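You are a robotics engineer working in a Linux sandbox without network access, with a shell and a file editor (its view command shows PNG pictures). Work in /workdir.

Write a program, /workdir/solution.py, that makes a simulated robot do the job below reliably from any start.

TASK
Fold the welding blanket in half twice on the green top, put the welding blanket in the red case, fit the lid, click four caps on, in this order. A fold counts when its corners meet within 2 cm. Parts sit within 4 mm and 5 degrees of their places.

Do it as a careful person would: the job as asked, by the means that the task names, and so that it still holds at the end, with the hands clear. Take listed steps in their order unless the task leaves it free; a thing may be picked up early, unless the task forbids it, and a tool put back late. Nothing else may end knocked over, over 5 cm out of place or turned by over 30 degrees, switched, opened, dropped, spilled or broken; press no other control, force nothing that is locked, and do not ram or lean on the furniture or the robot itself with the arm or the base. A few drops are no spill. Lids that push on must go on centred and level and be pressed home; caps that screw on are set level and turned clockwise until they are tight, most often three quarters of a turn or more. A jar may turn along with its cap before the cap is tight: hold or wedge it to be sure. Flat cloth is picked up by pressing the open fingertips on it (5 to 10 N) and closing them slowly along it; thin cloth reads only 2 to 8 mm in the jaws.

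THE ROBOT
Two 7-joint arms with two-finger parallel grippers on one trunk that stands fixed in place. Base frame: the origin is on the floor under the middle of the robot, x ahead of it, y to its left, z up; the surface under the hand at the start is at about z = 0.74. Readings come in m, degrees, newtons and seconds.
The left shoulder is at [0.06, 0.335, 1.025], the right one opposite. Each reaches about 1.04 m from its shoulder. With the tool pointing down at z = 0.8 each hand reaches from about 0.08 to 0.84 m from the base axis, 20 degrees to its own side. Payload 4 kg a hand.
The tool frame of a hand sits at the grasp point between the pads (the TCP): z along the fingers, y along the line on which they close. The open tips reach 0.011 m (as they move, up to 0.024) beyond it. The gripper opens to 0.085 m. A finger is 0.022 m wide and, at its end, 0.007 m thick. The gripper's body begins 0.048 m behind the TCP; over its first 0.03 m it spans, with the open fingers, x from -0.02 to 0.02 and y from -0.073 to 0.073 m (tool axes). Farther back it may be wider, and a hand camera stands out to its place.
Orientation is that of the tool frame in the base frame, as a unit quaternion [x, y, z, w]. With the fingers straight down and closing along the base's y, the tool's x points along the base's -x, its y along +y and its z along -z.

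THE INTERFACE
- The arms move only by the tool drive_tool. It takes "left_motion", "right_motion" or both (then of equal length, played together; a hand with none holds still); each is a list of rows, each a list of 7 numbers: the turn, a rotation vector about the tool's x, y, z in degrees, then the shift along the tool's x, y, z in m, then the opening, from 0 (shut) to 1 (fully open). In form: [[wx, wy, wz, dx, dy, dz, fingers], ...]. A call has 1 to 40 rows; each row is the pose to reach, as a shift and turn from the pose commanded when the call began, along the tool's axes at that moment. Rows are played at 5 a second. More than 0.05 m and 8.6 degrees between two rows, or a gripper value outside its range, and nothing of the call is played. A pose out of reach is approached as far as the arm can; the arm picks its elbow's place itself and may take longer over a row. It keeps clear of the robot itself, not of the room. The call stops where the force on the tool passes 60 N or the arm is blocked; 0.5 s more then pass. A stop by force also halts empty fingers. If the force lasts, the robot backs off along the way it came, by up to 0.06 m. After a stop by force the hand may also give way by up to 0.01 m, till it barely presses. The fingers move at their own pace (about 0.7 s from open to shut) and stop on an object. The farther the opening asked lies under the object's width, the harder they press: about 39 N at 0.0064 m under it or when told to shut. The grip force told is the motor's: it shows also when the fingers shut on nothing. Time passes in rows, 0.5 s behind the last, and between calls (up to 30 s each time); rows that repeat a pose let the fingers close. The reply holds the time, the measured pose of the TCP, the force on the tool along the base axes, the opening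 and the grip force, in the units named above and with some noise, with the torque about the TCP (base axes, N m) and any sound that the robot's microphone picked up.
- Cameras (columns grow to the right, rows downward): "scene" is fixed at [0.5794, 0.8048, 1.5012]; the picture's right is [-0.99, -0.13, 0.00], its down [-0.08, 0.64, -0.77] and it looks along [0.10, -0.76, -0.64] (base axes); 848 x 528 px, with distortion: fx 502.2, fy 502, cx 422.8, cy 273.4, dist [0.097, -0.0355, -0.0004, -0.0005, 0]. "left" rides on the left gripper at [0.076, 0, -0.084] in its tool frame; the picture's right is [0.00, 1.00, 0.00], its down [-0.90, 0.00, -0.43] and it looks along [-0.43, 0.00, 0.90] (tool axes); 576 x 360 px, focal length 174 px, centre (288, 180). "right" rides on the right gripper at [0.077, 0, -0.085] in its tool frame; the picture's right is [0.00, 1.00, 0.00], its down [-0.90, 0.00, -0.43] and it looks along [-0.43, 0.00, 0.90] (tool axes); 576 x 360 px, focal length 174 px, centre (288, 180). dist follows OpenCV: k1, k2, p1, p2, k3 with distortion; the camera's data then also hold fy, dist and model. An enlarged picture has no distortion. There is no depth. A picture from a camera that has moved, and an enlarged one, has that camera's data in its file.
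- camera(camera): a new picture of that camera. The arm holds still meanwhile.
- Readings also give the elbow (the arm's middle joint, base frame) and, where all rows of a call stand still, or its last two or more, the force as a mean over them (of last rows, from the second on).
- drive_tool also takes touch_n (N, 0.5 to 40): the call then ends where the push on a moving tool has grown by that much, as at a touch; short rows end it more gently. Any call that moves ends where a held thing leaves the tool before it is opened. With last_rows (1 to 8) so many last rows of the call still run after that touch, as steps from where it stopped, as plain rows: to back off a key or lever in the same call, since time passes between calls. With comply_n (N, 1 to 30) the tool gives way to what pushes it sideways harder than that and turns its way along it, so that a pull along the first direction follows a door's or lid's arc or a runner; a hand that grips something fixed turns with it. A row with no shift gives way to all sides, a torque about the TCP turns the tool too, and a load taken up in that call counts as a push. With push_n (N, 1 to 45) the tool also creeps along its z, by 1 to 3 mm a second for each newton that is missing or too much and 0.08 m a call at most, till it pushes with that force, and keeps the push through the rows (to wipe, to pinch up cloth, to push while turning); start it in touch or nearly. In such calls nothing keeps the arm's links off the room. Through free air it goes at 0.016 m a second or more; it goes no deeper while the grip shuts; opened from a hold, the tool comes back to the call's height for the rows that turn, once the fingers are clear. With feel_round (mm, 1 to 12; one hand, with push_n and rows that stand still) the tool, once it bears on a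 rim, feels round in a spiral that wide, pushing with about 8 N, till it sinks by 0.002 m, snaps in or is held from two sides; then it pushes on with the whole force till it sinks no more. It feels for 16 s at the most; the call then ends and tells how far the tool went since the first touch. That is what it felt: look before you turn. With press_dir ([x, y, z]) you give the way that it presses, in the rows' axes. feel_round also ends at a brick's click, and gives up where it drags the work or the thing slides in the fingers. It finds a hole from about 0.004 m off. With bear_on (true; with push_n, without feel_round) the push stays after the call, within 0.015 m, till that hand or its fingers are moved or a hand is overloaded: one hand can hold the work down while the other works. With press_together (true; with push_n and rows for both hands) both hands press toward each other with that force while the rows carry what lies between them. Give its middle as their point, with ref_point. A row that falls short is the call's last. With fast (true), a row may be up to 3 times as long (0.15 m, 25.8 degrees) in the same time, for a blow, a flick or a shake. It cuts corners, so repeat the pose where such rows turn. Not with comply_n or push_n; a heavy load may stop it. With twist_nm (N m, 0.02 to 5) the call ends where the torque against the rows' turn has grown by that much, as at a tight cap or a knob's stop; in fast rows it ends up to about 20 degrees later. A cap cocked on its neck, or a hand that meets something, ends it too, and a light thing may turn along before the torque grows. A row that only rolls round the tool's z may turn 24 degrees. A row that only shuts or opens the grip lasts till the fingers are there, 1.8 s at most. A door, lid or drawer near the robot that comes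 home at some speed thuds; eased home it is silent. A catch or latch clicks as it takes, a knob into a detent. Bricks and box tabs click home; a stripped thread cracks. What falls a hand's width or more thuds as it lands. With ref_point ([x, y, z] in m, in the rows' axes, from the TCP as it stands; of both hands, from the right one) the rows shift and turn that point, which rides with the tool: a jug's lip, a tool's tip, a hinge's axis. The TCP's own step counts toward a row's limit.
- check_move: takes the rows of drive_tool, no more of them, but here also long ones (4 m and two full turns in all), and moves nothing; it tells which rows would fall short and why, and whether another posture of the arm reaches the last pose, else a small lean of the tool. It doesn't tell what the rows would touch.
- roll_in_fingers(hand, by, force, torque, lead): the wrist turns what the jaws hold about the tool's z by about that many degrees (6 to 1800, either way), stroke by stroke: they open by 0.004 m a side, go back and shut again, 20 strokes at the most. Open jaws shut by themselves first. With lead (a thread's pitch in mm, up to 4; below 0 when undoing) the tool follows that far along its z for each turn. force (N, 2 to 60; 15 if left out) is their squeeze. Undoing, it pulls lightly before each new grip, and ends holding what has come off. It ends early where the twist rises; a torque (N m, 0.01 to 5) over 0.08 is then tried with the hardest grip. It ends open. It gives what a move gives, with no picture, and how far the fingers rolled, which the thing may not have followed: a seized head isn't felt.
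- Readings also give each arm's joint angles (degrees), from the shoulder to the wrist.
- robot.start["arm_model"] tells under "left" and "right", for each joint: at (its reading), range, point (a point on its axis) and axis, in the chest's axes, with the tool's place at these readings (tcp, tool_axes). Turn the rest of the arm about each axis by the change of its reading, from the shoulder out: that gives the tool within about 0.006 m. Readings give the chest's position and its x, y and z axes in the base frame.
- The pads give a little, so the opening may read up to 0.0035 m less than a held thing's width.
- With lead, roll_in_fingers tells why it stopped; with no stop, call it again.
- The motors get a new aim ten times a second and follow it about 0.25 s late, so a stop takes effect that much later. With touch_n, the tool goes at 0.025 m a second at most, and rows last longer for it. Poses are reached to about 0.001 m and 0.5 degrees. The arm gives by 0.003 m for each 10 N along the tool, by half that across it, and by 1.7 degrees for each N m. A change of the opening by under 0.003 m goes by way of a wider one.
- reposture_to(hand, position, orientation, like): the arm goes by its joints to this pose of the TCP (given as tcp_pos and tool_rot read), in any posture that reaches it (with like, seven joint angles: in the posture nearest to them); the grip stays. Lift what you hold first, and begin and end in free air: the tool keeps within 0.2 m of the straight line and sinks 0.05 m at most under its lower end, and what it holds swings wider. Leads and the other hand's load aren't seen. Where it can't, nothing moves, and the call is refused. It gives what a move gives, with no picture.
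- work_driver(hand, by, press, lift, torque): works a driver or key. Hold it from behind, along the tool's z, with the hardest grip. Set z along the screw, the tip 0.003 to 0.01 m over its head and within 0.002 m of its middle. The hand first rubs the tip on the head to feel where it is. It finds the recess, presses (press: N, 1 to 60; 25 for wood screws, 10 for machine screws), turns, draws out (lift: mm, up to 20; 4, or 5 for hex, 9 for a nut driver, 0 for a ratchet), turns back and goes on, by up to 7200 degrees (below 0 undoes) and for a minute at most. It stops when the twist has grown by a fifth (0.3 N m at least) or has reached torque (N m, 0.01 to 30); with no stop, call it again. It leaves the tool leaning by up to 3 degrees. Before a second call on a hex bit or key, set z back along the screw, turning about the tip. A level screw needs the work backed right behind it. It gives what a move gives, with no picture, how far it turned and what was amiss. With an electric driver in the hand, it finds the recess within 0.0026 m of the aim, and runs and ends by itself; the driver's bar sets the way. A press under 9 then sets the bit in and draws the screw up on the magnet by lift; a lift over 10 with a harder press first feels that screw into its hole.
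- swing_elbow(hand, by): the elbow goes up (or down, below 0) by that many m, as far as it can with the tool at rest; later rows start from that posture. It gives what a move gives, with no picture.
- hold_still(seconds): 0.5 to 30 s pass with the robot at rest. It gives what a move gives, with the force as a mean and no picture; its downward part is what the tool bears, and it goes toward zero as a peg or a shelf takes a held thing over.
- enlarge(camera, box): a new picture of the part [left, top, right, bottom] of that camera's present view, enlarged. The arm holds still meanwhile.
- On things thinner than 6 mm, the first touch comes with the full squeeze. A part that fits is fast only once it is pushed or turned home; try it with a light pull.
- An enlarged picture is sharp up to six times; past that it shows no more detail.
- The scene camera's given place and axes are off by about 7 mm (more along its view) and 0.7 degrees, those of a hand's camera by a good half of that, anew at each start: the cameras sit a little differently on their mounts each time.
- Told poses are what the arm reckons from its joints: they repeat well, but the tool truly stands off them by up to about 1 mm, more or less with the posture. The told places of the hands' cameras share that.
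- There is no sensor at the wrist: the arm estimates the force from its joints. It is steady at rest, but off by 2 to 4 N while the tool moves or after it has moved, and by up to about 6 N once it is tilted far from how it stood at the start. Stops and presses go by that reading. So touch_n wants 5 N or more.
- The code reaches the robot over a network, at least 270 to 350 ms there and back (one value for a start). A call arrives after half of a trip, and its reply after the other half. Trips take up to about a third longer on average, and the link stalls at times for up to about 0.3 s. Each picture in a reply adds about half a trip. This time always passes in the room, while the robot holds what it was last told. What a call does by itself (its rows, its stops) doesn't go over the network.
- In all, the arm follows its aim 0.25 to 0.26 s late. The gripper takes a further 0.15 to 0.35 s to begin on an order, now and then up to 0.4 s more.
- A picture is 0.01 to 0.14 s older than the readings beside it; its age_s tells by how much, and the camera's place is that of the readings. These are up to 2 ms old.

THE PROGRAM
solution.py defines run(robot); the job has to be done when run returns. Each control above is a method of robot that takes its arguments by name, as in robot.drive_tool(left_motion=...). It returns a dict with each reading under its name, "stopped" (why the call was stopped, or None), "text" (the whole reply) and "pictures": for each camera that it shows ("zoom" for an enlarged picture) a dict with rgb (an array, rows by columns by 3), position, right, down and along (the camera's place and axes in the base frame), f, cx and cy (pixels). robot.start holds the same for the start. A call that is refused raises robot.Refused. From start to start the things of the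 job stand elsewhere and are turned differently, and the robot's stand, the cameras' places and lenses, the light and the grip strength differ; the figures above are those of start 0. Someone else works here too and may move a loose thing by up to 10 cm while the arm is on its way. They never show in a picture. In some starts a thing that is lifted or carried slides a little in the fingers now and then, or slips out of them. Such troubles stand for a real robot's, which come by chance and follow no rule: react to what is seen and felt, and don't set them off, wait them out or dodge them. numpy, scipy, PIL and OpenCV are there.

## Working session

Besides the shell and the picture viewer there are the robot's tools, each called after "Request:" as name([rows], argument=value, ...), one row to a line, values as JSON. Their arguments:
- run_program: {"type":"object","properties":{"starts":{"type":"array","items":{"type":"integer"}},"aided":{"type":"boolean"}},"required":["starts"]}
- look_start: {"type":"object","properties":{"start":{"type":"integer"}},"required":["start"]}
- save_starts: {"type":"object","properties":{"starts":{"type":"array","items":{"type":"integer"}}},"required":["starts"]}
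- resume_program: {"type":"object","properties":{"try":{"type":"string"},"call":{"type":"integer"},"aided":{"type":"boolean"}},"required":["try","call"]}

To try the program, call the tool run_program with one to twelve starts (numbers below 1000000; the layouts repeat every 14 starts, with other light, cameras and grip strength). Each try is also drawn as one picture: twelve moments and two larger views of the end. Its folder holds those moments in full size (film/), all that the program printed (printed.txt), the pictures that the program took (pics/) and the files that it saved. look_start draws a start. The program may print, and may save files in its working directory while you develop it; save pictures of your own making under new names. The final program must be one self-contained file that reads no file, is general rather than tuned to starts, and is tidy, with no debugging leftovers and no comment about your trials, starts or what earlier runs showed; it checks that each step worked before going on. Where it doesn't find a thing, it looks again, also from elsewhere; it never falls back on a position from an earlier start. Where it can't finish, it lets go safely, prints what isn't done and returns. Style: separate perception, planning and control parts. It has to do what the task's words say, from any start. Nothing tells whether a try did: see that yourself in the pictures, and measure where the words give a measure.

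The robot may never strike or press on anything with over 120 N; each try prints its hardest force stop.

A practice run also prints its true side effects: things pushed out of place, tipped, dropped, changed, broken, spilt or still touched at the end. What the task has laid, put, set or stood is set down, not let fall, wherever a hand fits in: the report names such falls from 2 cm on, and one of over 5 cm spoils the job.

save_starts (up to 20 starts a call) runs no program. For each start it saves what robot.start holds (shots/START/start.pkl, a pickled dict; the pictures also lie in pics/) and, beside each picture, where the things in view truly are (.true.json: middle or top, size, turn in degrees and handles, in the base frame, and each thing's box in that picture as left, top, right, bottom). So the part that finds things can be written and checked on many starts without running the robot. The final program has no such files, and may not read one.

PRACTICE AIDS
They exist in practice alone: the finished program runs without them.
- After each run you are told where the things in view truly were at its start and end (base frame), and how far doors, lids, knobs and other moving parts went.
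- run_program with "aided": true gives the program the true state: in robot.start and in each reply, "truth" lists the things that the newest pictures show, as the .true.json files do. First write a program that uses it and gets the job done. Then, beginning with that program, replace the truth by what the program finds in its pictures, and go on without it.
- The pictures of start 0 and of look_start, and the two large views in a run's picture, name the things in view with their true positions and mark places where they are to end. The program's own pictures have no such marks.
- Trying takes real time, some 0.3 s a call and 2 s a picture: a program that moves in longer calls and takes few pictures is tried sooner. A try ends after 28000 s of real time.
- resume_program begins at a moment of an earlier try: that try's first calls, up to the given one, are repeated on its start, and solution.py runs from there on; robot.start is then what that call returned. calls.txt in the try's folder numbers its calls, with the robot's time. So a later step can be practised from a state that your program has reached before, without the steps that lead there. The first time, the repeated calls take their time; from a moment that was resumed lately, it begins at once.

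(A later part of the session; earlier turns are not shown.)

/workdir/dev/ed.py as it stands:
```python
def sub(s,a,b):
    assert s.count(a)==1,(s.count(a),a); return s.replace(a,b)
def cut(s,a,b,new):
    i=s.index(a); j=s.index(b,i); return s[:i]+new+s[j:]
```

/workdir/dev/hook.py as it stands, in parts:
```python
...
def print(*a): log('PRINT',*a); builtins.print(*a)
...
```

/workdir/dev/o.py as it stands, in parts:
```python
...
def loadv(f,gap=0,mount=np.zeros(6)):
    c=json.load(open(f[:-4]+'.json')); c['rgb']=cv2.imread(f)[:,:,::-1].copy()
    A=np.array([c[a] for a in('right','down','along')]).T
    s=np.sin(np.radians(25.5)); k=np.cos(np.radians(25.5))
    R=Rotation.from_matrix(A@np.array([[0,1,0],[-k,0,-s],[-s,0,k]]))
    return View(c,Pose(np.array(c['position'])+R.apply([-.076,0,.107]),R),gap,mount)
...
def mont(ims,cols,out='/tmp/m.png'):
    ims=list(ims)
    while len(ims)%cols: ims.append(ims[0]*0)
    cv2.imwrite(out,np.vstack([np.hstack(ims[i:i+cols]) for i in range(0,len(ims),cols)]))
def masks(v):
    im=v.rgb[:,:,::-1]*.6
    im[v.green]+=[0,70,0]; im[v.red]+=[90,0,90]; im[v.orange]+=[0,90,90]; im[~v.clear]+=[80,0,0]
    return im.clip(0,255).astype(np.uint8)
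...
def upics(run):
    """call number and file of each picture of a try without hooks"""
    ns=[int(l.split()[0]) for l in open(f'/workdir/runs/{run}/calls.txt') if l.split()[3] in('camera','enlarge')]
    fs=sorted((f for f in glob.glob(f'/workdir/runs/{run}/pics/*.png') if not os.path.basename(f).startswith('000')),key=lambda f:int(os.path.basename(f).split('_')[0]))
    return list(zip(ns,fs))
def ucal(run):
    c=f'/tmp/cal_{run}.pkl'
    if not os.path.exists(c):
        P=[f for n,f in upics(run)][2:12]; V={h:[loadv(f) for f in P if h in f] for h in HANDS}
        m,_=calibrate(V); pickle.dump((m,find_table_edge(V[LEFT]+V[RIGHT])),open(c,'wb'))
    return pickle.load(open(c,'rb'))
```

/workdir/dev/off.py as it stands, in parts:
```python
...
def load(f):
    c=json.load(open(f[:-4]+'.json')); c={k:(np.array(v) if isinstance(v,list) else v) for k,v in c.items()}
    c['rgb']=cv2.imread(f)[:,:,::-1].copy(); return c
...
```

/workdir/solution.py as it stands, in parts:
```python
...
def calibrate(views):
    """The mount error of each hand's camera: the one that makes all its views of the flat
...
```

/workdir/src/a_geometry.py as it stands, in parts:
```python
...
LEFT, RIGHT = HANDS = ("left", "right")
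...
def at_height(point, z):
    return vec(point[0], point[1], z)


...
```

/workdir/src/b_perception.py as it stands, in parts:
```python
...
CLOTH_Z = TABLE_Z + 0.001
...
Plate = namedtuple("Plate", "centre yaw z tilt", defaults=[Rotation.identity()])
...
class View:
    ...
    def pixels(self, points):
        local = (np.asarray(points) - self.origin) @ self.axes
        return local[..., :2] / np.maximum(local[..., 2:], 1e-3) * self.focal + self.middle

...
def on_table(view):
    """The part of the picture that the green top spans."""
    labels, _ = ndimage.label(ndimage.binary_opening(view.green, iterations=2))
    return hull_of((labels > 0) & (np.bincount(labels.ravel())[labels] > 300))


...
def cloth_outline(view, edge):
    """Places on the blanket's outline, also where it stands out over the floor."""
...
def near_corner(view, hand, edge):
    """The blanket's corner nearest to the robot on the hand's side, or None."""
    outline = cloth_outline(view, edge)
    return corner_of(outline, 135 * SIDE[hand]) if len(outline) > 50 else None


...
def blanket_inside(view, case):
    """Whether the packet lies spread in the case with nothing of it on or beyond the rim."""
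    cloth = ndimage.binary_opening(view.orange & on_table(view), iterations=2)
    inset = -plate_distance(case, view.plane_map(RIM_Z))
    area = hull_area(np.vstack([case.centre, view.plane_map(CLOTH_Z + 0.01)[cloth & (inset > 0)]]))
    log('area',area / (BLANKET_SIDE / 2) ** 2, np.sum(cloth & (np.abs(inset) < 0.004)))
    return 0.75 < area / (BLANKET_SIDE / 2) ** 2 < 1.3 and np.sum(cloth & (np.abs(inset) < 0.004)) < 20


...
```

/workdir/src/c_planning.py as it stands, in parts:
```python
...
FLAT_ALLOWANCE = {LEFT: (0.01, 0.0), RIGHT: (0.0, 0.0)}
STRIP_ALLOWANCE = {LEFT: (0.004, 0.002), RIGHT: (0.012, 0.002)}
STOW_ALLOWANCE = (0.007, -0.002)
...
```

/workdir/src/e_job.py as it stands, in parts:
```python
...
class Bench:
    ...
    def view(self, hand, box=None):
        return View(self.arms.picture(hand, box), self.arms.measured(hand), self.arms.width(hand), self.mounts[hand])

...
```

```bash
cd /workdir && python3 - <<'E'
import sys; sys.path.insert(0,'dev')
from ed import *
p='src/b_perception.py'; s=open(p).read()
s=sub(s,'''    cloth = ndimage.binary_opening(view.orange & on_table(view), iterations=2)
    inset =''','''    unlike_case = view.yellowness > 0.7 * view.redness
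    cloth = ndimage.binary_opening(view.orange & unlike_case & on_table(view), iterations=2)
    inset =''')
open(p,'w').write(s)
p='src/c_planning.py'; s=open(p).read()
s=sub(s,"STRIP_ALLOWANCE = {LEFT: (0.004, 0.002), RIGHT: (0.012, 0.002)}","STRIP_ALLOWANCE = {LEFT: (0.003, 0.003), RIGHT: (0.013, 0.003)}")
open(p,'w').write(s)
E
python3 - <<'E'
exec(open('/workdir/dev/o.py').read())
R=[]
log=lambda *a:R.append(f'{a[1]:.2f}/{a[2]}')
for s,(f,m,c) in sorted(pickle.load(open('/tmp/stowed.pkl','rb')).items()):
    if not blanket_inside(loadv(f,0,m),Plate(*c)): print('NO',s,f)
print(*R)
E
python3 dev/final.py; sed -n 1,27p src/b_perception.py; sed -n 103,205p src/b_perception.py
```

```text
NO 55 /workdir/runs/058_start55/pics/177_right.png
1.02/0 1.01/0 0.99/0 1.06/0 1.00/0 0.99/0 0.98/0 0.98/0 0.98/0 0.99/0 1.02/0 0.98/0 1.02/0 1.02/0 1.03/0 1.00/0 0.99/0 1.02/0 1.01/0 1.02/0 0.97/0 1.00/0 1.01/0 0.98/0 1.00/0 1.03/0 1.00/0 0.98/0 0.98/0 0.99/0 0.99/0 1.00/0 1.03/0 1.01/0 0.99/0 1.03/0 0.97/0 1.01/0 1.01/0 1.02/0 1.03/0 1.01/0 1.01/0 0.98/0 0.98/0 0.96/0 0.97/0 0.98/0 0.01/9 1.00/0 1.03/0 0.97/0 0.99/0 1.00/0 0.99/0
leftovers []
1842 lines; long: []
# ======================================================================================
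# Perception
# ======================================================================================

BLANKET_SIDE = 0.397
# A crease stands up a little, and so looks longer than it is.
CREASE_SIDE = 0.407
CLOTH_Z = TABLE_Z + 0.001
RIM_Z = TABLE_Z + 0.0495
SEATED_LID_Z = TABLE_Z + 0.0558
STUD_TOP_Z = TABLE_Z + 0.067
PLATE_HALF, PLATE_THICKNESS, HANDLE_HEIGHT = 0.128, 0.0035, 0.033
EAR_REACH, EAR_HALF = 0.153, 0.017
STUDS = np.array([[0.06, 0.14], [-0.06, 0.14], [0.06, -0.14], [-0.06, -0.14]])
HANDLE_HALVES = (0.052, 0.009)
CAP_RADIUS, CAP_HEIGHT, CAP_CHAMFER = 0.011, 0.016, 0.0023
CIRCLE = np.array([spin([1, 0], angle) for angle in range(0, 360, 3)])

# The top face of the lid or of the case's rim. Its yaw is that of the sides that bear the ears.
Plate = namedtuple("Plate", "centre yaw z tilt", defaults=[Rotation.identity()])
# The blanket as it lies: its depth and width, the near and the far corner on each hand's side,
# and the sides of the least rectangle round it.
Sheet = namedtuple("Sheet", "centre size near far bounds")
# A cap: its place, the height of what it rests on, and the way that its open end faces.
Cap = namedtuple("Cap", "place z mouth", defaults=[TABLE_Z, -UP])


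    """The x and y at which downward rays pass the height z."""
    return origin[:2] + rays[..., :2] * (z - origin[2]) / np.minimum(rays[..., 2:], -1e-3)


def sample(image, pixels):
    return ndimage.map_coordinates(np.asarray(image, np.float32), [pixels[..., 1], pixels[..., 0]], order=1)


def largest_part(mask):
    labels, count = ndimage.label(ndimage.binary_opening(mask))
    return labels == 1 + np.argmax(np.bincount(labels.ravel())[1:]) if count else np.zeros_like(mask)


def hull_of(mask):
    hull = np.zeros(mask.shape, np.uint8)
    if mask.any():
        cv2.fillConvexPoly(hull, cv2.convexHull(cv2.findNonZero(mask.astype(np.uint8))), 1)
    return hull > 0


def hull_area(points):
    return cv2.contourArea(cv2.convexHull(np.asarray(points, np.float32)))


def filled(view, mask):
    """The region with what it encloses, alone or together with the fingers."""
    return ndimage.binary_fill_holes(mask | (hull_of(mask) & ~view.clear)) & view.clear & ~view.green


def on_table(view):
    """The part of the picture that the green top spans."""
    labels, _ = ndimage.label(ndimage.binary_opening(view.green, iterations=2))
    return hull_of((labels > 0) & (np.bincount(labels.ravel())[labels] > 300))


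def calibrate(views):
    """The mount error of each hand's camera: the one that makes all its views of the flat
    blanket agree on the outline. Also gives the disagreement that is left."""
    shots = [(hand, view, *view.border(largest_part(view.orange & on_table(view)), view.green))
             for hand in HANDS for view in views[hand]]
    shots = [(HANDS.index(hand), view, pixels[::2], out[::2]) for hand, view, pixels, out in shots if len(pixels) > 50]

    def outlines(mounts):
        for index, view, _, _ in shots:
            view.correct(mounts[6 * index:6 * index + 6])
        return [view.on_plane(pixels, CLOTH_Z) for _, view, pixels, _ in shots]

    def gaps(mounts, first, second, normals):
        places = np.vstack(outlines(mounts))
        return np.concatenate([((places[first] - places[second]) * normals[second]).sum(1), 0.3 * mounts])

    mounts = np.zeros(12)
    for radius in (0.025, 0.008, 0.004):
        places = outlines(mounts)
        offsets = np.cumsum([0] + [len(part) for part in places])
        normals = np.vstack([spin(view.on_plane(pixels + spin(out, 90), CLOTH_Z) - part, 90)
                             for (_, view, pixels, out), part in zip(shots, places)])
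        normals /= length(normals)[:, None]
        pairs = []
        for j in range(1, len(shots)):
            distance, nearest = cKDTree(places[j]).query(np.vstack(places[:j]))
            alike = (distance < radius) & ((normals[:offsets[j]] * normals[offsets[j] + nearest]).sum(1) > 0.9)
            pairs.append([np.flatnonzero(alike), offsets[j] + nearest[alike]])
        fit = least_squares(gaps, mounts, loss="soft_l1", f_scale=radius / 8, x_scale=0.004,
                            args=(*np.hstack(pairs), normals))
        mounts = fit.x
    places = outlines(mounts)
    misfit = max(np.percentile(cKDTree(np.vstack(places[:i] + places[i + 1:])).query(part)[0], 80)
                 for i, part in enumerate(places))
    return dict(zip(HANDS, mounts.reshape(2, 6))), misfit


def find_table_edge(views):
    """The x of the top's near edge."""
    places = []
    for view in views:
        beyond = view.clear & ~ndimage.binary_dilation(on_table(view))
        points, normals = view.outline(view.green, beyond, TABLE_Z)
        places.extend(points[(normals[:, 0] < -0.95) & (length(points - view.origin[:2]) < 0.25), 0])
    return np.median(places) if len(places) > 50 else None


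def cloth_outline(view, edge):
    """Places on the blanket's outline, also where it stands out over the floor."""
    ahead = view.plane_map(CLOTH_Z)[..., 0] - edge
    floor = view.clear & (ahead < 0.002)
    cloth = view.orange & ~floor
    lying = largest_part(cloth & on_table(view) & (ahead < 0.5))
    if lying.any() and floor.any():
        least_redness = 0.35 * np.median(view.redness[lying]) + 0.65 * np.percentile(view.redness[floor], 75)
        cloth |= floor & (view.redness > least_redness)
    region = ndimage.binary_propagation(lying, mask=ndimage.binary_opening(cloth, np.ones((4, 4))))
    region = ndimage.binary_fill_holes(region)
    return view.outline(region, view.green | (floor & ~region), CLOTH_Z)[0]


def corner_of(outline, heading):
    """The square corner of the outline that points toward the heading."""
    local = spin(outline, 45 - heading)
    close = local[length(local - local[np.argmax(local.sum(1))]) < 0.018]
    return spin(np.percentile(close, 80, axis=0), heading - 45)
```

Request:
run_program(starts=[64,65,66,67,68,69,70,71,72,73,74,75])

```text
start 64: the program ran to its end; ended at 700 s after 288 calls; force stops 0; side effects: none; picture: runs/068_start64/film.png
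truly, at the start (base frame, m): welding blanket middle [0.738, -0.114, 0.741], its own corners [[0.53, 0.087, 0.741], [0.542, -0.314, 0.741], [0.939, -0.309, 0.741], [0.927, 0.093, 0.741]], 100% lying open; green top top [0.87, -0.1, 0.74], turned -90.0 degrees; blanket case top [0.715, -0.485, 0.744], turned -90.0 degrees; case lid middle [0.765, 0.308, 0.758], turned -170.0 degrees; black cap middle [0.56, 0.137, 0.748], turned -68.0 degrees; black cap middle [0.554, 0.212, 0.748], turned 72.0 degrees; black cap middle [0.578, 0.337, 0.748], turned -155.0 degrees; black cap middle [0.541, 0.418, 0.748], turned -119.0 degrees; red case middle [0.715, -0.485, 0.773], turned -90.0 degrees
truly, at the end (base frame, m): green top top [0.87, -0.1, 0.74], turned -90.0 degrees; blanket case top [0.714, -0.485, 0.744], turned -90.0 degrees; case lid middle [0.715, -0.485, 0.81], turned -90.0 degrees; black cap middle [0.854, -0.425, 0.804], turned -111.0 degrees; black cap middle [0.855, -0.545, 0.804], turned 8.0 degrees; black cap middle [0.574, -0.425, 0.804], turned 154.0 degrees; black cap middle [0.575, -0.545, 0.804], turned 149.0 degrees; red case middle [0.714, -0.485, 0.773], turned -90.0 degrees
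Trying to fit the lid: the load slipped from the fingers.
The job is done.

start 65: the program ran to its end; ended at 768 s after 307 calls; force stops 0; side effects: none; picture: runs/068_start65/film.png
truly, at the start (base frame, m): welding blanket middle [0.76, 0.05, 0.741], its own corners [[0.55, 0.25, 0.741], [0.563, -0.151, 0.741], [0.961, -0.144, 0.741], [0.948, 0.257, 0.741]], 100% lying open; green top top [0.87, 0.05, 0.74], turned -90.0 degrees; blanket case top [0.715, -0.335, 0.744], turned -90.0 degrees; case lid middle [0.777, 0.445, 0.758], turned -91.0 degrees; black cap middle [0.696, 0.638, 0.748], turned -48.0 degrees; black cap middle [0.588, 0.351, 0.748], turned 152.0 degrees; black cap middle [0.525, 0.15, 0.748], turned 139.0 degrees; black cap middle [0.567, 0.479, 0.748], turned 111.0 degrees
truly, at the end (base frame, m): green top top [0.87, 0.05, 0.74], turned -90.0 degrees; blanket case top [0.715, -0.335, 0.744], turned -90.0 degrees; case lid middle [0.715, -0.336, 0.81], turned -90.0 degrees; black cap middle [0.575, -0.395, 0.804], turned -140.0 degrees; black cap middle [0.855, -0.275, 0.804], turned 95.0 degrees; black cap middle [0.855, -0.395, 0.804], turned 98.0 degrees; black cap middle [0.575, -0.275, 0.804], turned 44.0 degrees; red case middle [0.715, -0.335, 0.773], turned -90.0 degrees
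The job is done.

start 66: the program ran to its end; ended at 709 s after 286 calls; force stops 0; side effects: none; picture: runs/068_start66/film.png
truly, at the start (base frame, m): welding blanket middle [0.722, -0.131, 0.741], its own corners [[0.513, 0.069, 0.741], [0.527, -0.332, 0.741], [0.924, -0.324, 0.741], [0.91, 0.076, 0.741]], 100% lying open; green top top [0.87, -0.1, 0.74], turned -90.0 degrees; blanket case top [0.715, -0.485, 0.744], turned -90.0 degrees; case lid middle [0.783, 0.316, 0.758], turned 90.0 degrees; black cap middle [0.542, 0.365, 0.748], turned -179.0 degrees; black cap middle [0.55, 0.167, 0.748], turned -93.0 degrees; black cap middle [0.558, 0.43, 0.748], turned 33.0 degrees; black cap middle [0.642, 0.144, 0.748], turned -12.0 degrees; red case middle [0.715, -0.485, 0.773], turned -90.0 degrees
truly, at the end (base frame, m): green top top [0.87, -0.1, 0.74], turned -90.0 degrees; blanket case top [0.715, -0.485, 0.744], turned -90.0 degrees; case lid middle [0.717, -0.485, 0.81], turned -90.0 degrees; black cap middle [0.575, -0.425, 0.804], turned 116.0 degrees; black cap middle [0.855, -0.545, 0.804], turned -151.0 degrees; black cap middle [0.575, -0.545, 0.804], turned -43.0 degrees; black cap middle [0.855, -0.425, 0.804], turned -54.0 degrees; red case middle [0.715, -0.485, 0.773], turned -90.0 degrees
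Trying to fit the lid: the lid does not sit on the case.
The job is done.

start 67: the program ran to its end; ended at 830 s after 339 calls; force stops 0; side effects: none; picture: runs/068_start67/film.png
truly, at the start (base frame, m): welding blanket middle [0.737, -0.022, 0.741], its own corners [[0.531, 0.181, 0.741], [0.539, -0.22, 0.741], [0.936, -0.219, 0.741], [0.929, 0.183, 0.741]], 100% lying open; green top top [0.87, 0.0, 0.74], turned -90.0 degrees; blanket case top [0.715, -0.385, 0.744], turned -90.0 degrees; case lid middle [0.736, 0.461, 0.758], turned -1.0 degrees; black cap middle [0.765, 0.249, 0.748], turned -90.0 degrees; black cap middle [0.575, 0.284, 0.748], turned -173.0 degrees; black cap middle [0.572, 0.336, 0.748], turned 79.0 degrees; black cap middle [0.567, 0.424, 0.748], turned 35.0 degrees
truly, at the end (base frame, m): green top top [0.87, 0.0, 0.74], turned -90.0 degrees; blanket case top [0.715, -0.385, 0.744], turned -90.0 degrees; case lid middle [0.714, -0.386, 0.81], turned -90.0 degrees; black cap middle [0.855, -0.325, 0.804], turned 79.0 degrees; black cap middle [0.855, -0.445, 0.804], turned 128.0 degrees; black cap middle [0.575, -0.325, 0.804], turned 18.0 degrees; black cap middle [0.575, -0.445, 0.804], turned -47.0 degrees; red case middle [0.715, -0.385, 0.773], turned -90.0 degrees
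Trying to fit the lid: the load slipped from the fingers.
Trying to click the caps on: the load slipped from the fingers.
The job is done.

start 68: the program ran to its end; ended at 94 s after 58 calls; force stops 0; side effects: none; picture: runs/068_start68/film.png
truly, at the start (base frame, m): welding blanket middle [0.767, -0.128, 0.741], its own corners [[0.558, 0.073, 0.741], [0.571, -0.329, 0.741], [0.969, -0.322, 0.741], [0.956, 0.079, 0.741]], 100% lying open; green top top [0.87, -0.1, 0.74], turned -90.0 degrees; blanket case top [0.715, -0.485, 0.744], turned -90.0 degrees; case lid middle [0.774, 0.3, 0.758], turned -90.0 degrees; black cap middle [0.547, 0.131, 0.748], turned -64.0 degrees; black cap middle [0.671, 0.117, 0.748], turned 170.0 degrees; black cap middle [0.567, 0.279, 0.748], turned -137.0 degrees; black cap middle [0.585, 0.427, 0.748], turned 105.0 degrees
truly, at the end (base frame, m): welding blanket middle [0.767, -0.128, 0.741], its own corners [[0.558, 0.073, 0.741], [0.571, -0.329, 0.741], [0.969, -0.322, 0.741], [0.956, 0.079, 0.741]], 100% lying open; green top top [0.87, -0.1, 0.74], turned -90.0 degrees; blanket case top [0.715, -0.485, 0.744], turned -90.0 degrees; case lid middle [0.774, 0.3, 0.758], turned -90.0 degrees; black cap middle [0.547, 0.131, 0.748], turned -64.0 degrees; black cap middle [0.671, 0.117, 0.748], turned 170.0 degrees; black cap middle [0.567, 0.279, 0.748], turned -137.0 degrees; black cap middle [0.585, 0.427, 0.748], turned 105.0 degrees; red case middle [0.715, -0.485, 0.773], turned -90.0 degrees
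Trying to find the things: the views of the blanket do not agree.
Trying to find the things: the views of the blanket do not agree.
Trying to find the things: the views of the blanket do not agree.
Not done: find the things, make room for folding, fold the blanket in half, fold it in half again, put it in the case, fit the lid, click the caps on.

start 69: the program ran to its end; ended at 637 s after 260 calls; force stops 0; side effects: none; picture: runs/068_start69/film.png
truly, at the start (base frame, m): welding blanket middle [0.742, -0.121, 0.741], its own corners [[0.523, 0.068, 0.741], [0.557, -0.332, 0.741], [0.954, -0.304, 0.741], [0.919, 0.095, 0.741]], 100% lying open; green top top [0.87, -0.1, 0.74], turned -90.0 degrees; blanket case top [0.715, -0.485, 0.744], turned -90.0 degrees; case lid middle [0.72, 0.346, 0.758], turned 8.0 degrees; black cap middle [0.623, 0.122, 0.748], turned -41.0 degrees; black cap middle [0.535, 0.306, 0.748], turned 129.0 degrees; black cap middle [0.528, 0.441, 0.748], turned -36.0 degrees; black cap middle [0.702, 0.142, 0.748], turned -118.0 degrees; red case middle [0.715, -0.485, 0.773], turned -90.0 degrees
truly, at the end (base frame, m): green top top [0.87, -0.1, 0.74], turned -90.0 degrees; blanket case top [0.715, -0.485, 0.744], turned -90.0 degrees; case lid middle [0.714, -0.486, 0.81], turned -90.0 degrees; black cap middle [0.855, -0.545, 0.804], turned -97.0 degrees; black cap middle [0.575, -0.425, 0.804], turned 66.0 degrees; black cap middle [0.575, -0.545, 0.804], turned -129.0 degrees; black cap middle [0.855, -0.425, 0.804], turned -162.0 degrees; red case middle [0.715, -0.485, 0.773], turned -90.0 degrees
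The job is done.

start 70: the program ran to its end; ended at 675 s after 275 calls; force stops 0; side effects: none; picture: runs/068_start70/film.png
truly, at the start (base frame, m): welding blanket middle [0.734, -0.071, 0.741], its own corners [[0.535, 0.14, 0.741], [0.529, -0.262, 0.741], [0.926, -0.275, 0.741], [0.933, 0.126, 0.741]], 100% lying open; green top top [0.87, -0.05, 0.74], turned -90.0 degrees; blanket case top [0.715, -0.435, 0.744], turned -90.0 degrees; case lid middle [0.758, 0.323, 0.758], turned 92.0 degrees; black cap middle [0.551, 0.202, 0.748], turned -95.0 degrees; black cap middle [0.547, 0.325, 0.748], turned 1.0 degrees; black cap middle [0.554, 0.252, 0.748], turned -32.0 degrees; black cap middle [0.568, 0.399, 0.748], turned 9.0 degrees
truly, at the end (base frame, m): green top top [0.87, -0.05, 0.74], turned -90.0 degrees; blanket case top [0.715, -0.436, 0.744], turned -90.0 degrees; case lid middle [0.714, -0.436, 0.81], turned -90.0 degrees; black cap middle [0.855, -0.496, 0.804], turned -157.0 degrees; black cap middle [0.575, -0.496, 0.804], turned -68.0 degrees; black cap middle [0.855, -0.376, 0.804], turned -84.0 degrees; black cap middle [0.575, -0.376, 0.804], turned -61.0 degrees; red case middle [0.715, -0.436, 0.773], turned -90.0 degrees
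Trying to click the caps on: the load slipped from the fingers.
The job is done.

start 71: the program ran to its end; ended at 723 s after 291 calls; force stops 0; side effects: none; picture: runs/068_start71/film.png
truly, at the start (base frame, m): welding blanket middle [0.775, 0.091, 0.741], its own corners [[0.578, 0.303, 0.741], [0.569, -0.099, 0.741], [0.966, -0.114, 0.741], [0.975, 0.287, 0.741]], 100% lying open; green top top [0.87, 0.1, 0.74], turned -90.0 degrees; blanket case top [0.715, -0.285, 0.744], turned -90.0 degrees; case lid middle [0.76, 0.515, 0.758], turned 0.0 degrees; black cap middle [0.538, 0.43, 0.748], turned -79.0 degrees; black cap middle [0.583, 0.421, 0.748], turned 61.0 degrees; black cap middle [0.583, 0.555, 0.748], turned -127.0 degrees; black cap middle [0.547, 0.373, 0.748], turned 109.0 degrees; red case middle [0.715, -0.285, 0.773], turned -90.0 degrees
truly, at the end (base frame, m): green top top [0.87, 0.1, 0.74], turned -90.0 degrees; blanket case top [0.715, -0.285, 0.744], turned -90.0 degrees; case lid middle [0.714, -0.286, 0.81], turned -90.0 degrees; black cap middle [0.575, -0.225, 0.804], turned -137.0 degrees; black cap middle [0.855, -0.345, 0.804], turned -14.0 degrees; black cap middle [0.575, -0.345, 0.804], turned 149.0 degrees; black cap middle [0.855, -0.225, 0.804], turned 53.0 degrees
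The job is done.

start 72: the program ran to its end; ended at 648 s after 258 calls; force stops 0; side effects: none; picture: runs/068_start72/film.png
truly, at the start (base frame, m): welding blanket middle [0.723, -0.067, 0.741], its own corners [[0.513, 0.132, 0.741], [0.529, -0.269, 0.741], [0.926, -0.259, 0.741], [0.91, 0.141, 0.741]], 100% lying open; green top top [0.87, -0.05, 0.74], turned -90.0 degrees; blanket case top [0.715, -0.435, 0.744], turned -90.0 degrees; case lid middle [0.76, 0.354, 0.758], turned -6.0 degrees; black cap middle [0.563, 0.335, 0.748], turned 173.0 degrees; black cap middle [0.553, 0.262, 0.748], turned 1.0 degrees; black cap middle [0.534, 0.177, 0.748], turned -104.0 degrees; black cap middle [0.559, 0.464, 0.748], turned -56.0 degrees
truly, at the end (base frame, m): green top top [0.87, -0.05, 0.74], turned -90.0 degrees; blanket case top [0.715, -0.435, 0.744], turned -90.0 degrees; case lid middle [0.716, -0.436, 0.81], turned -90.0 degrees; black cap middle [0.575, -0.495, 0.804], turned 103.0 degrees; black cap middle [0.855, -0.375, 0.804], turned -51.0 degrees; black cap middle [0.855, -0.495, 0.806], turned -164.0 degrees; black cap middle [0.575, -0.375, 0.804], turned -138.0 degrees; red case middle [0.715, -0.435, 0.773], turned -90.0 degrees
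The job is done.

start 73: the program ran to its end; ended at 159 s after 75 calls; force stops 0; side effects: none; picture: runs/068_start73/film.png
truly, at the start (base frame, m): welding blanket middle [0.76, 0.0, 0.741], its own corners [[0.55, 0.2, 0.741], [0.563, -0.201, 0.741], [0.961, -0.194, 0.741], [0.948, 0.207, 0.741]], 100% lying open; green top top [0.87, 0.0, 0.74], turned -90.0 degrees; blanket case top [0.715, -0.385, 0.744], turned -90.0 degrees; case lid middle [0.761, 0.382, 0.758], turned -86.0 degrees; black cap middle [0.566, 0.231, 0.748], turned 158.0 degrees; black cap middle [0.544, 0.284, 0.748], turned 124.0 degrees; black cap middle [0.531, 0.501, 0.748], turned 142.0 degrees; black cap middle [0.568, 0.396, 0.748], turned -152.0 degrees
truly, at the end (base frame, m): welding blanket middle [0.61, 0.039, 0.742], its own corners [[0.526, 0.275, 0.751], [0.515, -0.119, 0.741], [0.596, -0.205, 0.741], [0.496, 0.171, 0.695]], 53% lying open; green top top [0.87, 0.0, 0.74], turned -90.0 degrees; blanket case top [0.715, -0.385, 0.744], turned -90.0 degrees; case lid middle [0.761, 0.382, 0.758], turned -86.0 degrees; black cap middle [0.544, 0.284, 0.748], turned 124.0 degrees; black cap middle [0.568, 0.396, 0.748], turned -152.0 degrees; red case middle [0.715, -0.385, 0.773], turned -90.0 degrees
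Trying to fold the blanket in half: the fold is not true.
Trying to fold the blanket in half: the blanket does not lie as it should.
Trying to fold the blanket in half: the blanket does not lie as it should.
Trying to fold the blanket in half: the blanket does not lie as it should.
Not done: fold the blanket in half, fold it in half again, put it in the case, fit the lid, click the caps on.

start 74: the program ran to its end; ended at 808 s after 329 calls; force stops 0; side effects: none; picture: runs/068_start74/film.png
truly, at the start (base frame, m): welding blanket middle [0.741, -0.014, 0.741], its own corners [[0.522, 0.175, 0.741], [0.556, -0.225, 0.741], [0.953, -0.197, 0.741], [0.918, 0.202, 0.741]], 100% lying open; green top top [0.87, 0.0, 0.74], turned -90.0 degrees; blanket case top [0.715, -0.385, 0.744], turned -90.0 degrees; case lid middle [0.771, 0.431, 0.758], turned -90.0 degrees; black cap middle [0.571, 0.295, 0.748], turned 29.0 degrees; black cap middle [0.68, 0.226, 0.748], turned 118.0 degrees; black cap middle [0.583, 0.382, 0.748], turned -35.0 degrees; black cap middle [0.738, 0.247, 0.748], turned -61.0 degrees; red case middle [0.715, -0.385, 0.773], turned -90.0 degrees
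truly, at the end (base frame, m): green top top [0.87, 0.0, 0.74], turned -90.0 degrees; blanket case top [0.715, -0.385, 0.744], turned -90.0 degrees; case lid middle [0.716, -0.386, 0.81], turned -90.0 degrees; black cap middle [0.575, -0.325, 0.804], turned -21.0 degrees; black cap middle [0.855, -0.325, 0.804], turned 76.0 degrees; black cap middle [0.575, -0.445, 0.804], turned -114.0 degrees; black cap middle [0.855, -0.445, 0.804], turned 50.0 degrees; red case middle [0.715, -0.385, 0.773], turned -90.0 degrees
Trying to click the caps on: the load slipped from the fingers.
Trying to click the caps on: the load slipped from the fingers.
The job is done.

start 75: the program ran to its end; ended at 725 s after 302 calls; force stops 0; side effects: none; picture: runs/068_start75/film.png
truly, at the start (base frame, m): welding blanket middle [0.757, -0.017, 0.741], its own corners [[0.569, 0.203, 0.741], [0.543, -0.197, 0.741], [0.939, -0.23, 0.741], [0.965, 0.17, 0.741]], 100% lying open; green top top [0.87, 0.0, 0.74], turned -90.0 degrees; blanket case top [0.715, -0.385, 0.744], turned -90.0 degrees; case lid middle [0.757, 0.378, 0.758], turned -174.0 degrees; black cap middle [0.553, 0.28, 0.748], turned 63.0 degrees; black cap middle [0.581, 0.429, 0.748], turned 166.0 degrees; black cap middle [0.579, 0.328, 0.748], turned -141.0 degrees; black cap middle [0.587, 0.487, 0.748], turned 91.0 degrees; red case middle [0.715, -0.385, 0.773], turned -90.0 degrees
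truly, at the end (base frame, m): green top top [0.87, 0.0, 0.74], turned -90.0 degrees; blanket case top [0.715, -0.385, 0.744], turned -90.0 degrees; case lid middle [0.714, -0.386, 0.81], turned -90.0 degrees; black cap middle [0.855, -0.445, 0.804], turned 5.0 degrees; black cap middle [0.575, -0.445, 0.804], turned 88.0 degrees; black cap middle [0.855, -0.325, 0.804], turned 167.0 degrees; black cap middle [0.575, -0.325, 0.804], turned 15.0 degrees; red case middle [0.715, -0.385, 0.773], turned -90.0 degrees
Trying to fit the lid: the load slipped from the fingers.
Trying to fit the lid: the load slipped from the fingers.
The job is done.
```

```bash
cd /workdir; cp solution.py /tmp/sol_068.py; cat > /tmp/t.py <<'E'
exec(open('dev/o.py').read())
log=lambda *a:None
r='068_start68'
P=[f for n,f in upics(r)][2:12]
ims=[]
for f in P:
    v=loadv(f); ims+=[cv2.resize(v.rgb[:,:,::-1].clip(0,255).astype(np.uint8),None,fx=.66,fy=.66,interpolation=cv2.INTER_AREA),cv2.resize(masks(v),None,fx=.66,fy=.66,interpolation=cv2.INTER_AREA)]
mont(ims,4)
V={h:[loadv(f) for f in P if h in f] for h in HANDS}
print(calibrate(V))
E
python3 /tmp/t.py; cut -c1-200 runs/068_start73/calls.txt | sed -n 28,66p
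```

```text
({'left': array([ 0.0018,  0.004 , -0.0002,  0.0039, -0.0008,  0.0077]), 'right': array([ 0.0057, -0.0064,  0.0048,  0.0029,  0.0008, -0.0007])}, np.float64(0.0037958804457934657))
28 45.8 s camera
29 50.4 s drive_tool
30 50.8 s camera
31 51.3 s camera
32 55.4 s drive_tool
33 59.3 s drive_tool
34 62.9 s drive_tool
35 66.5 s drive_tool
36 70.4 s drive_tool
37 70.7 s camera
38 71.3 s camera
39 78.5 s reposture_to
40 85.1 s reposture_to
41 85.5 s camera
42 86.1 s camera
43 88.7 s drive_tool
44 90.5 s drive_tool
45 92.6 s drive_tool
46 94.1 s drive_tool
47 100.2 s drive_tool
48 106.3 s drive_tool
49 106.6 s camera
50 107.2 s camera
51 111.8 s drive_tool
52 113.2 s drive_tool
53 114.7 s drive_tool
54 119.1 s drive_tool
55 120.6 s drive_tool
56 125.0 s drive_tool
57 131.3 s reposture_to
58 137.0 s reposture_to
59 139.3 s drive_tool
60 139.6 s camera
61 140.2 s camera
62 142.6 s drive_tool
63 142.9 s camera
64 143.5 s camera
65 145.5 s drive_tool
66 145.9 s camera
```

View /tmp/m.png

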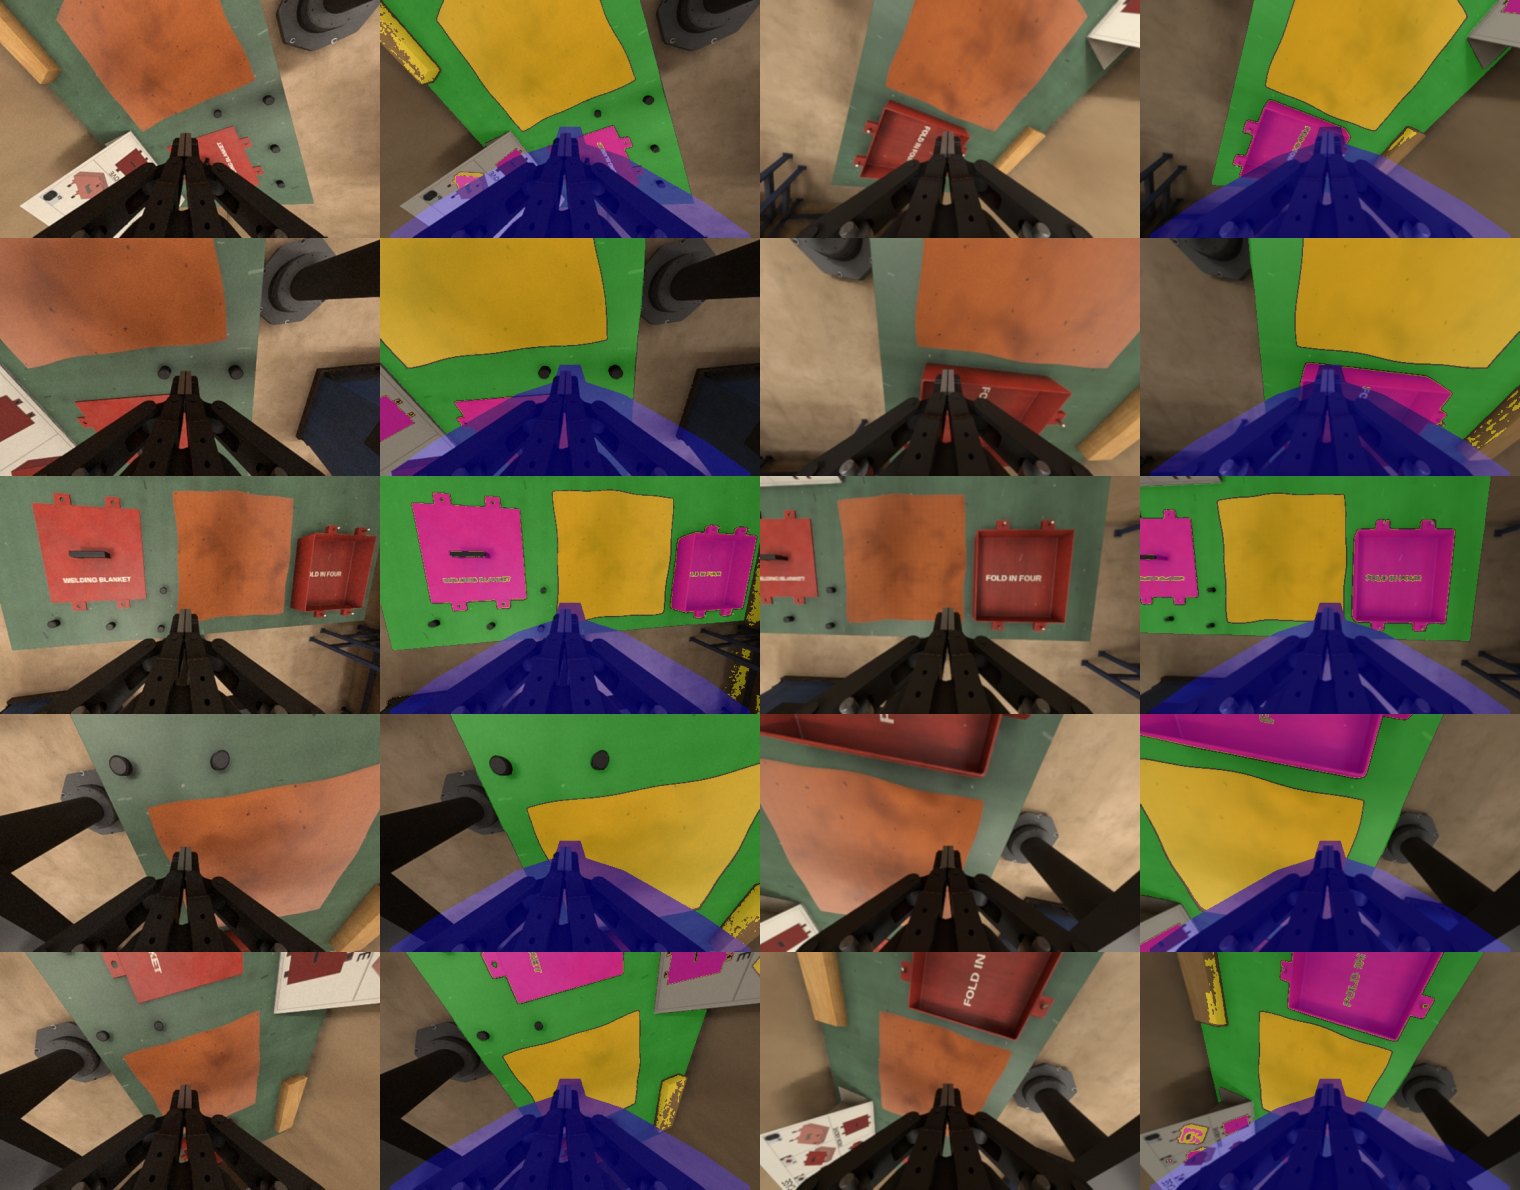

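View /workdir/runs/068_start73/film.png

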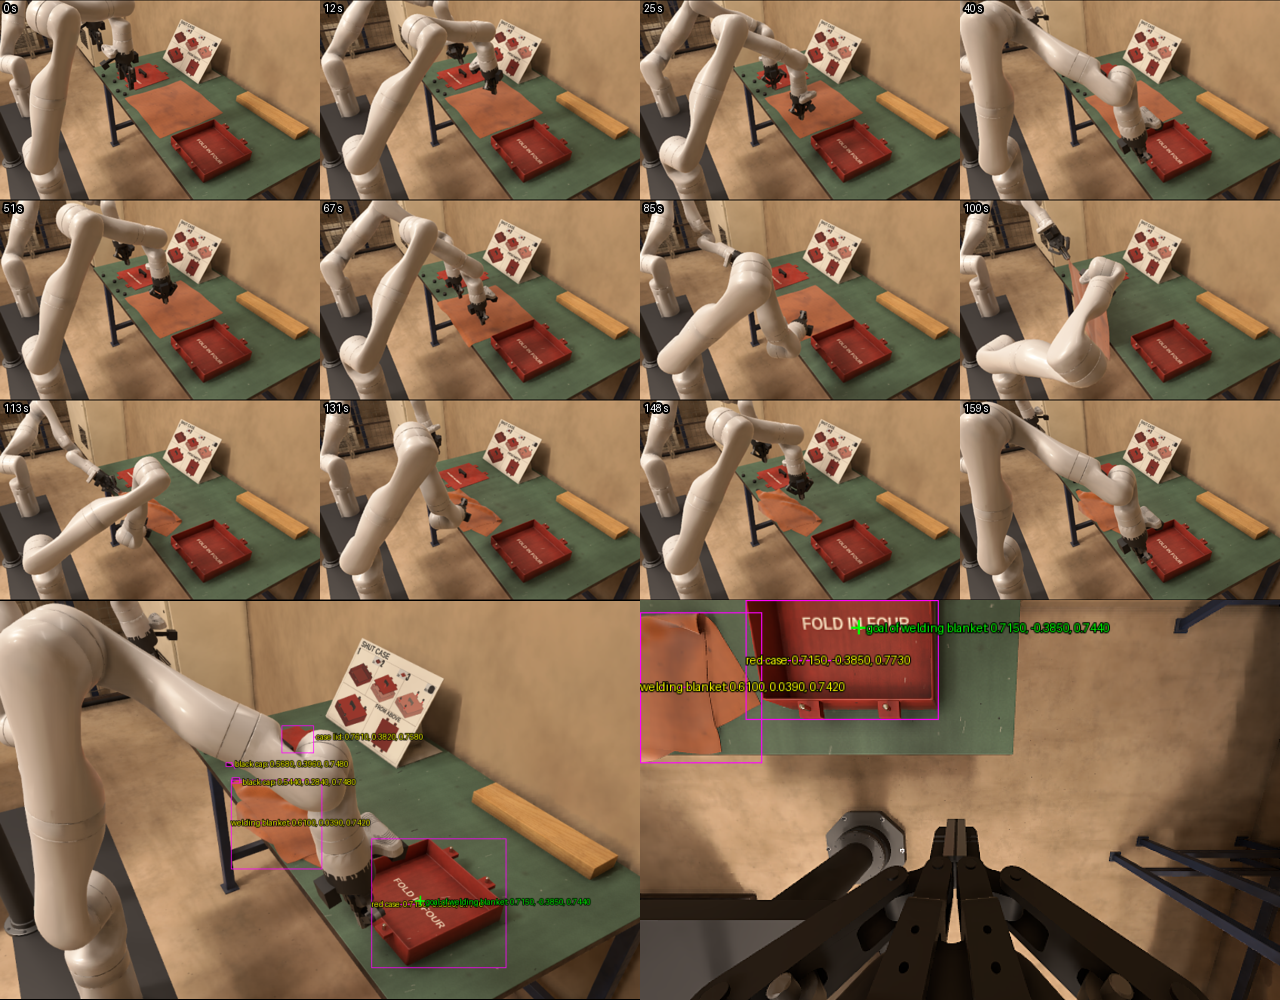

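```bash
cd /workdir && cat > /tmp/t.py <<'E'
exec(open('dev/o.py').read())
log=lambda *a:None
r='068_start73'; m,edge=ucal(r); P=dict(upics(r)); ims=[]
for n,h in((41,LEFT),(42,RIGHT),(49,LEFT),(50,RIGHT),(60,LEFT),(61,RIGHT)):
    v=loadv(P[n],0,m[h]); im=v.rgb[:,:,::-1].clip(0,255).astype(np.uint8).copy()
    o=cloth_outline(v,edge); c=near_corner(v,h,edge); print(n,c,edge)
    for u in v.pixels(np.c_[o,np.full(len(o),CLOTH_Z)]): cv2.circle(im,tuple(u.round().astype(int).tolist()),0,(255,0,0))
    cv2.circle(im,tuple(v.pixels(at_height(c,CLOTH_Z)).round().astype(int).tolist()),5,(0,255,255)); ims.append(im)
mont(ims,2)
E
python3 /tmp/t.py
```

```text
41 [0.4929 0.1823] 0.5121836153993875
42 [ 0.4909 -0.2225] 0.5121836153993875
49 [0.5242 0.1588] 0.5121836153993875
50 [ 0.5217 -0.001 ] 0.5121836153993875
60 None 0.5121836153993875Traceback (most recent call last):
  File "/tmp/t.py", line 8, in <module>
    cv2.circle(im,tuple(v.pixels(at_height(c,CLOTH_Z)).round().astype(int).tolist()),5,(0,255,255)); ims.append(im)
                                 ~~~~~~~~~^^^^^^^^^^^
  File "/workdir/src/a_geometry.py", line 39, in at_height
    return vec(point[0], point[1], z)
               ~~~~~^^^
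TypeError: 'NoneType' object is not subscriptable
```

View /tmp/m.png

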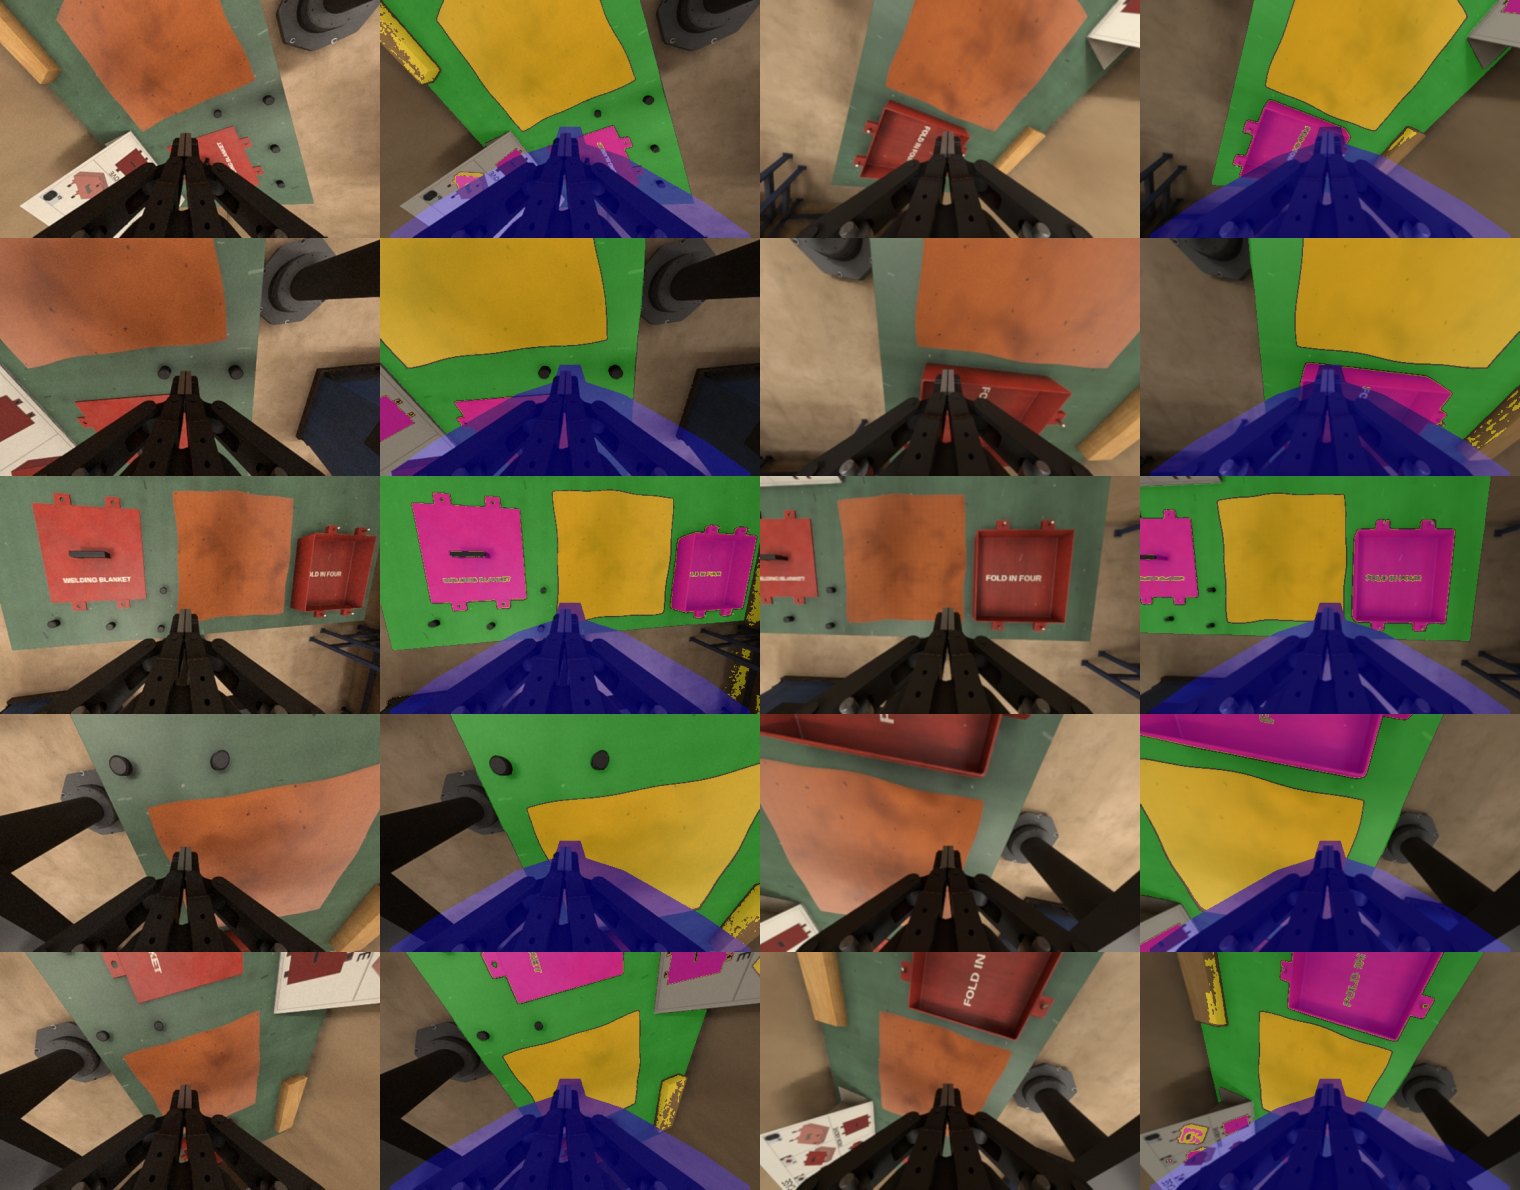

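```bash
cd /workdir && cat > /tmp/t.py <<'E'
exec(open('dev/o.py').read())
log=lambda *a:None
r='068_start73'; m,edge=ucal(r); P=dict(upics(r)); ims=[]
for n,h in((49,LEFT),(50,RIGHT),(60,LEFT)):
    v=loadv(P[n],0,m[h]); im=v.rgb[:,:,::-1].clip(0,255).astype(np.uint8).copy()
    o=cloth_outline(v,edge); c=near_corner(v,h,edge); print(n,c,edge)
    for u in v.pixels(np.c_[o,np.full(len(o),CLOTH_Z)]): cv2.circle(im,tuple(u.round().astype(int).tolist()),0,(255,0,0))
    if c is not None: cv2.circle(im,tuple(v.pixels(at_height(c,CLOTH_Z)).round().astype(int).tolist()),5,(0,255,255))
    ims+=[im,masks(v)]
mont(ims,2)
E
python3 /tmp/t.py
```

```text
49 [0.5242 0.1588] 0.5121836153993875
50 [ 0.5217 -0.001 ] 0.5121836153993875
60 None 0.5121836153993875
```

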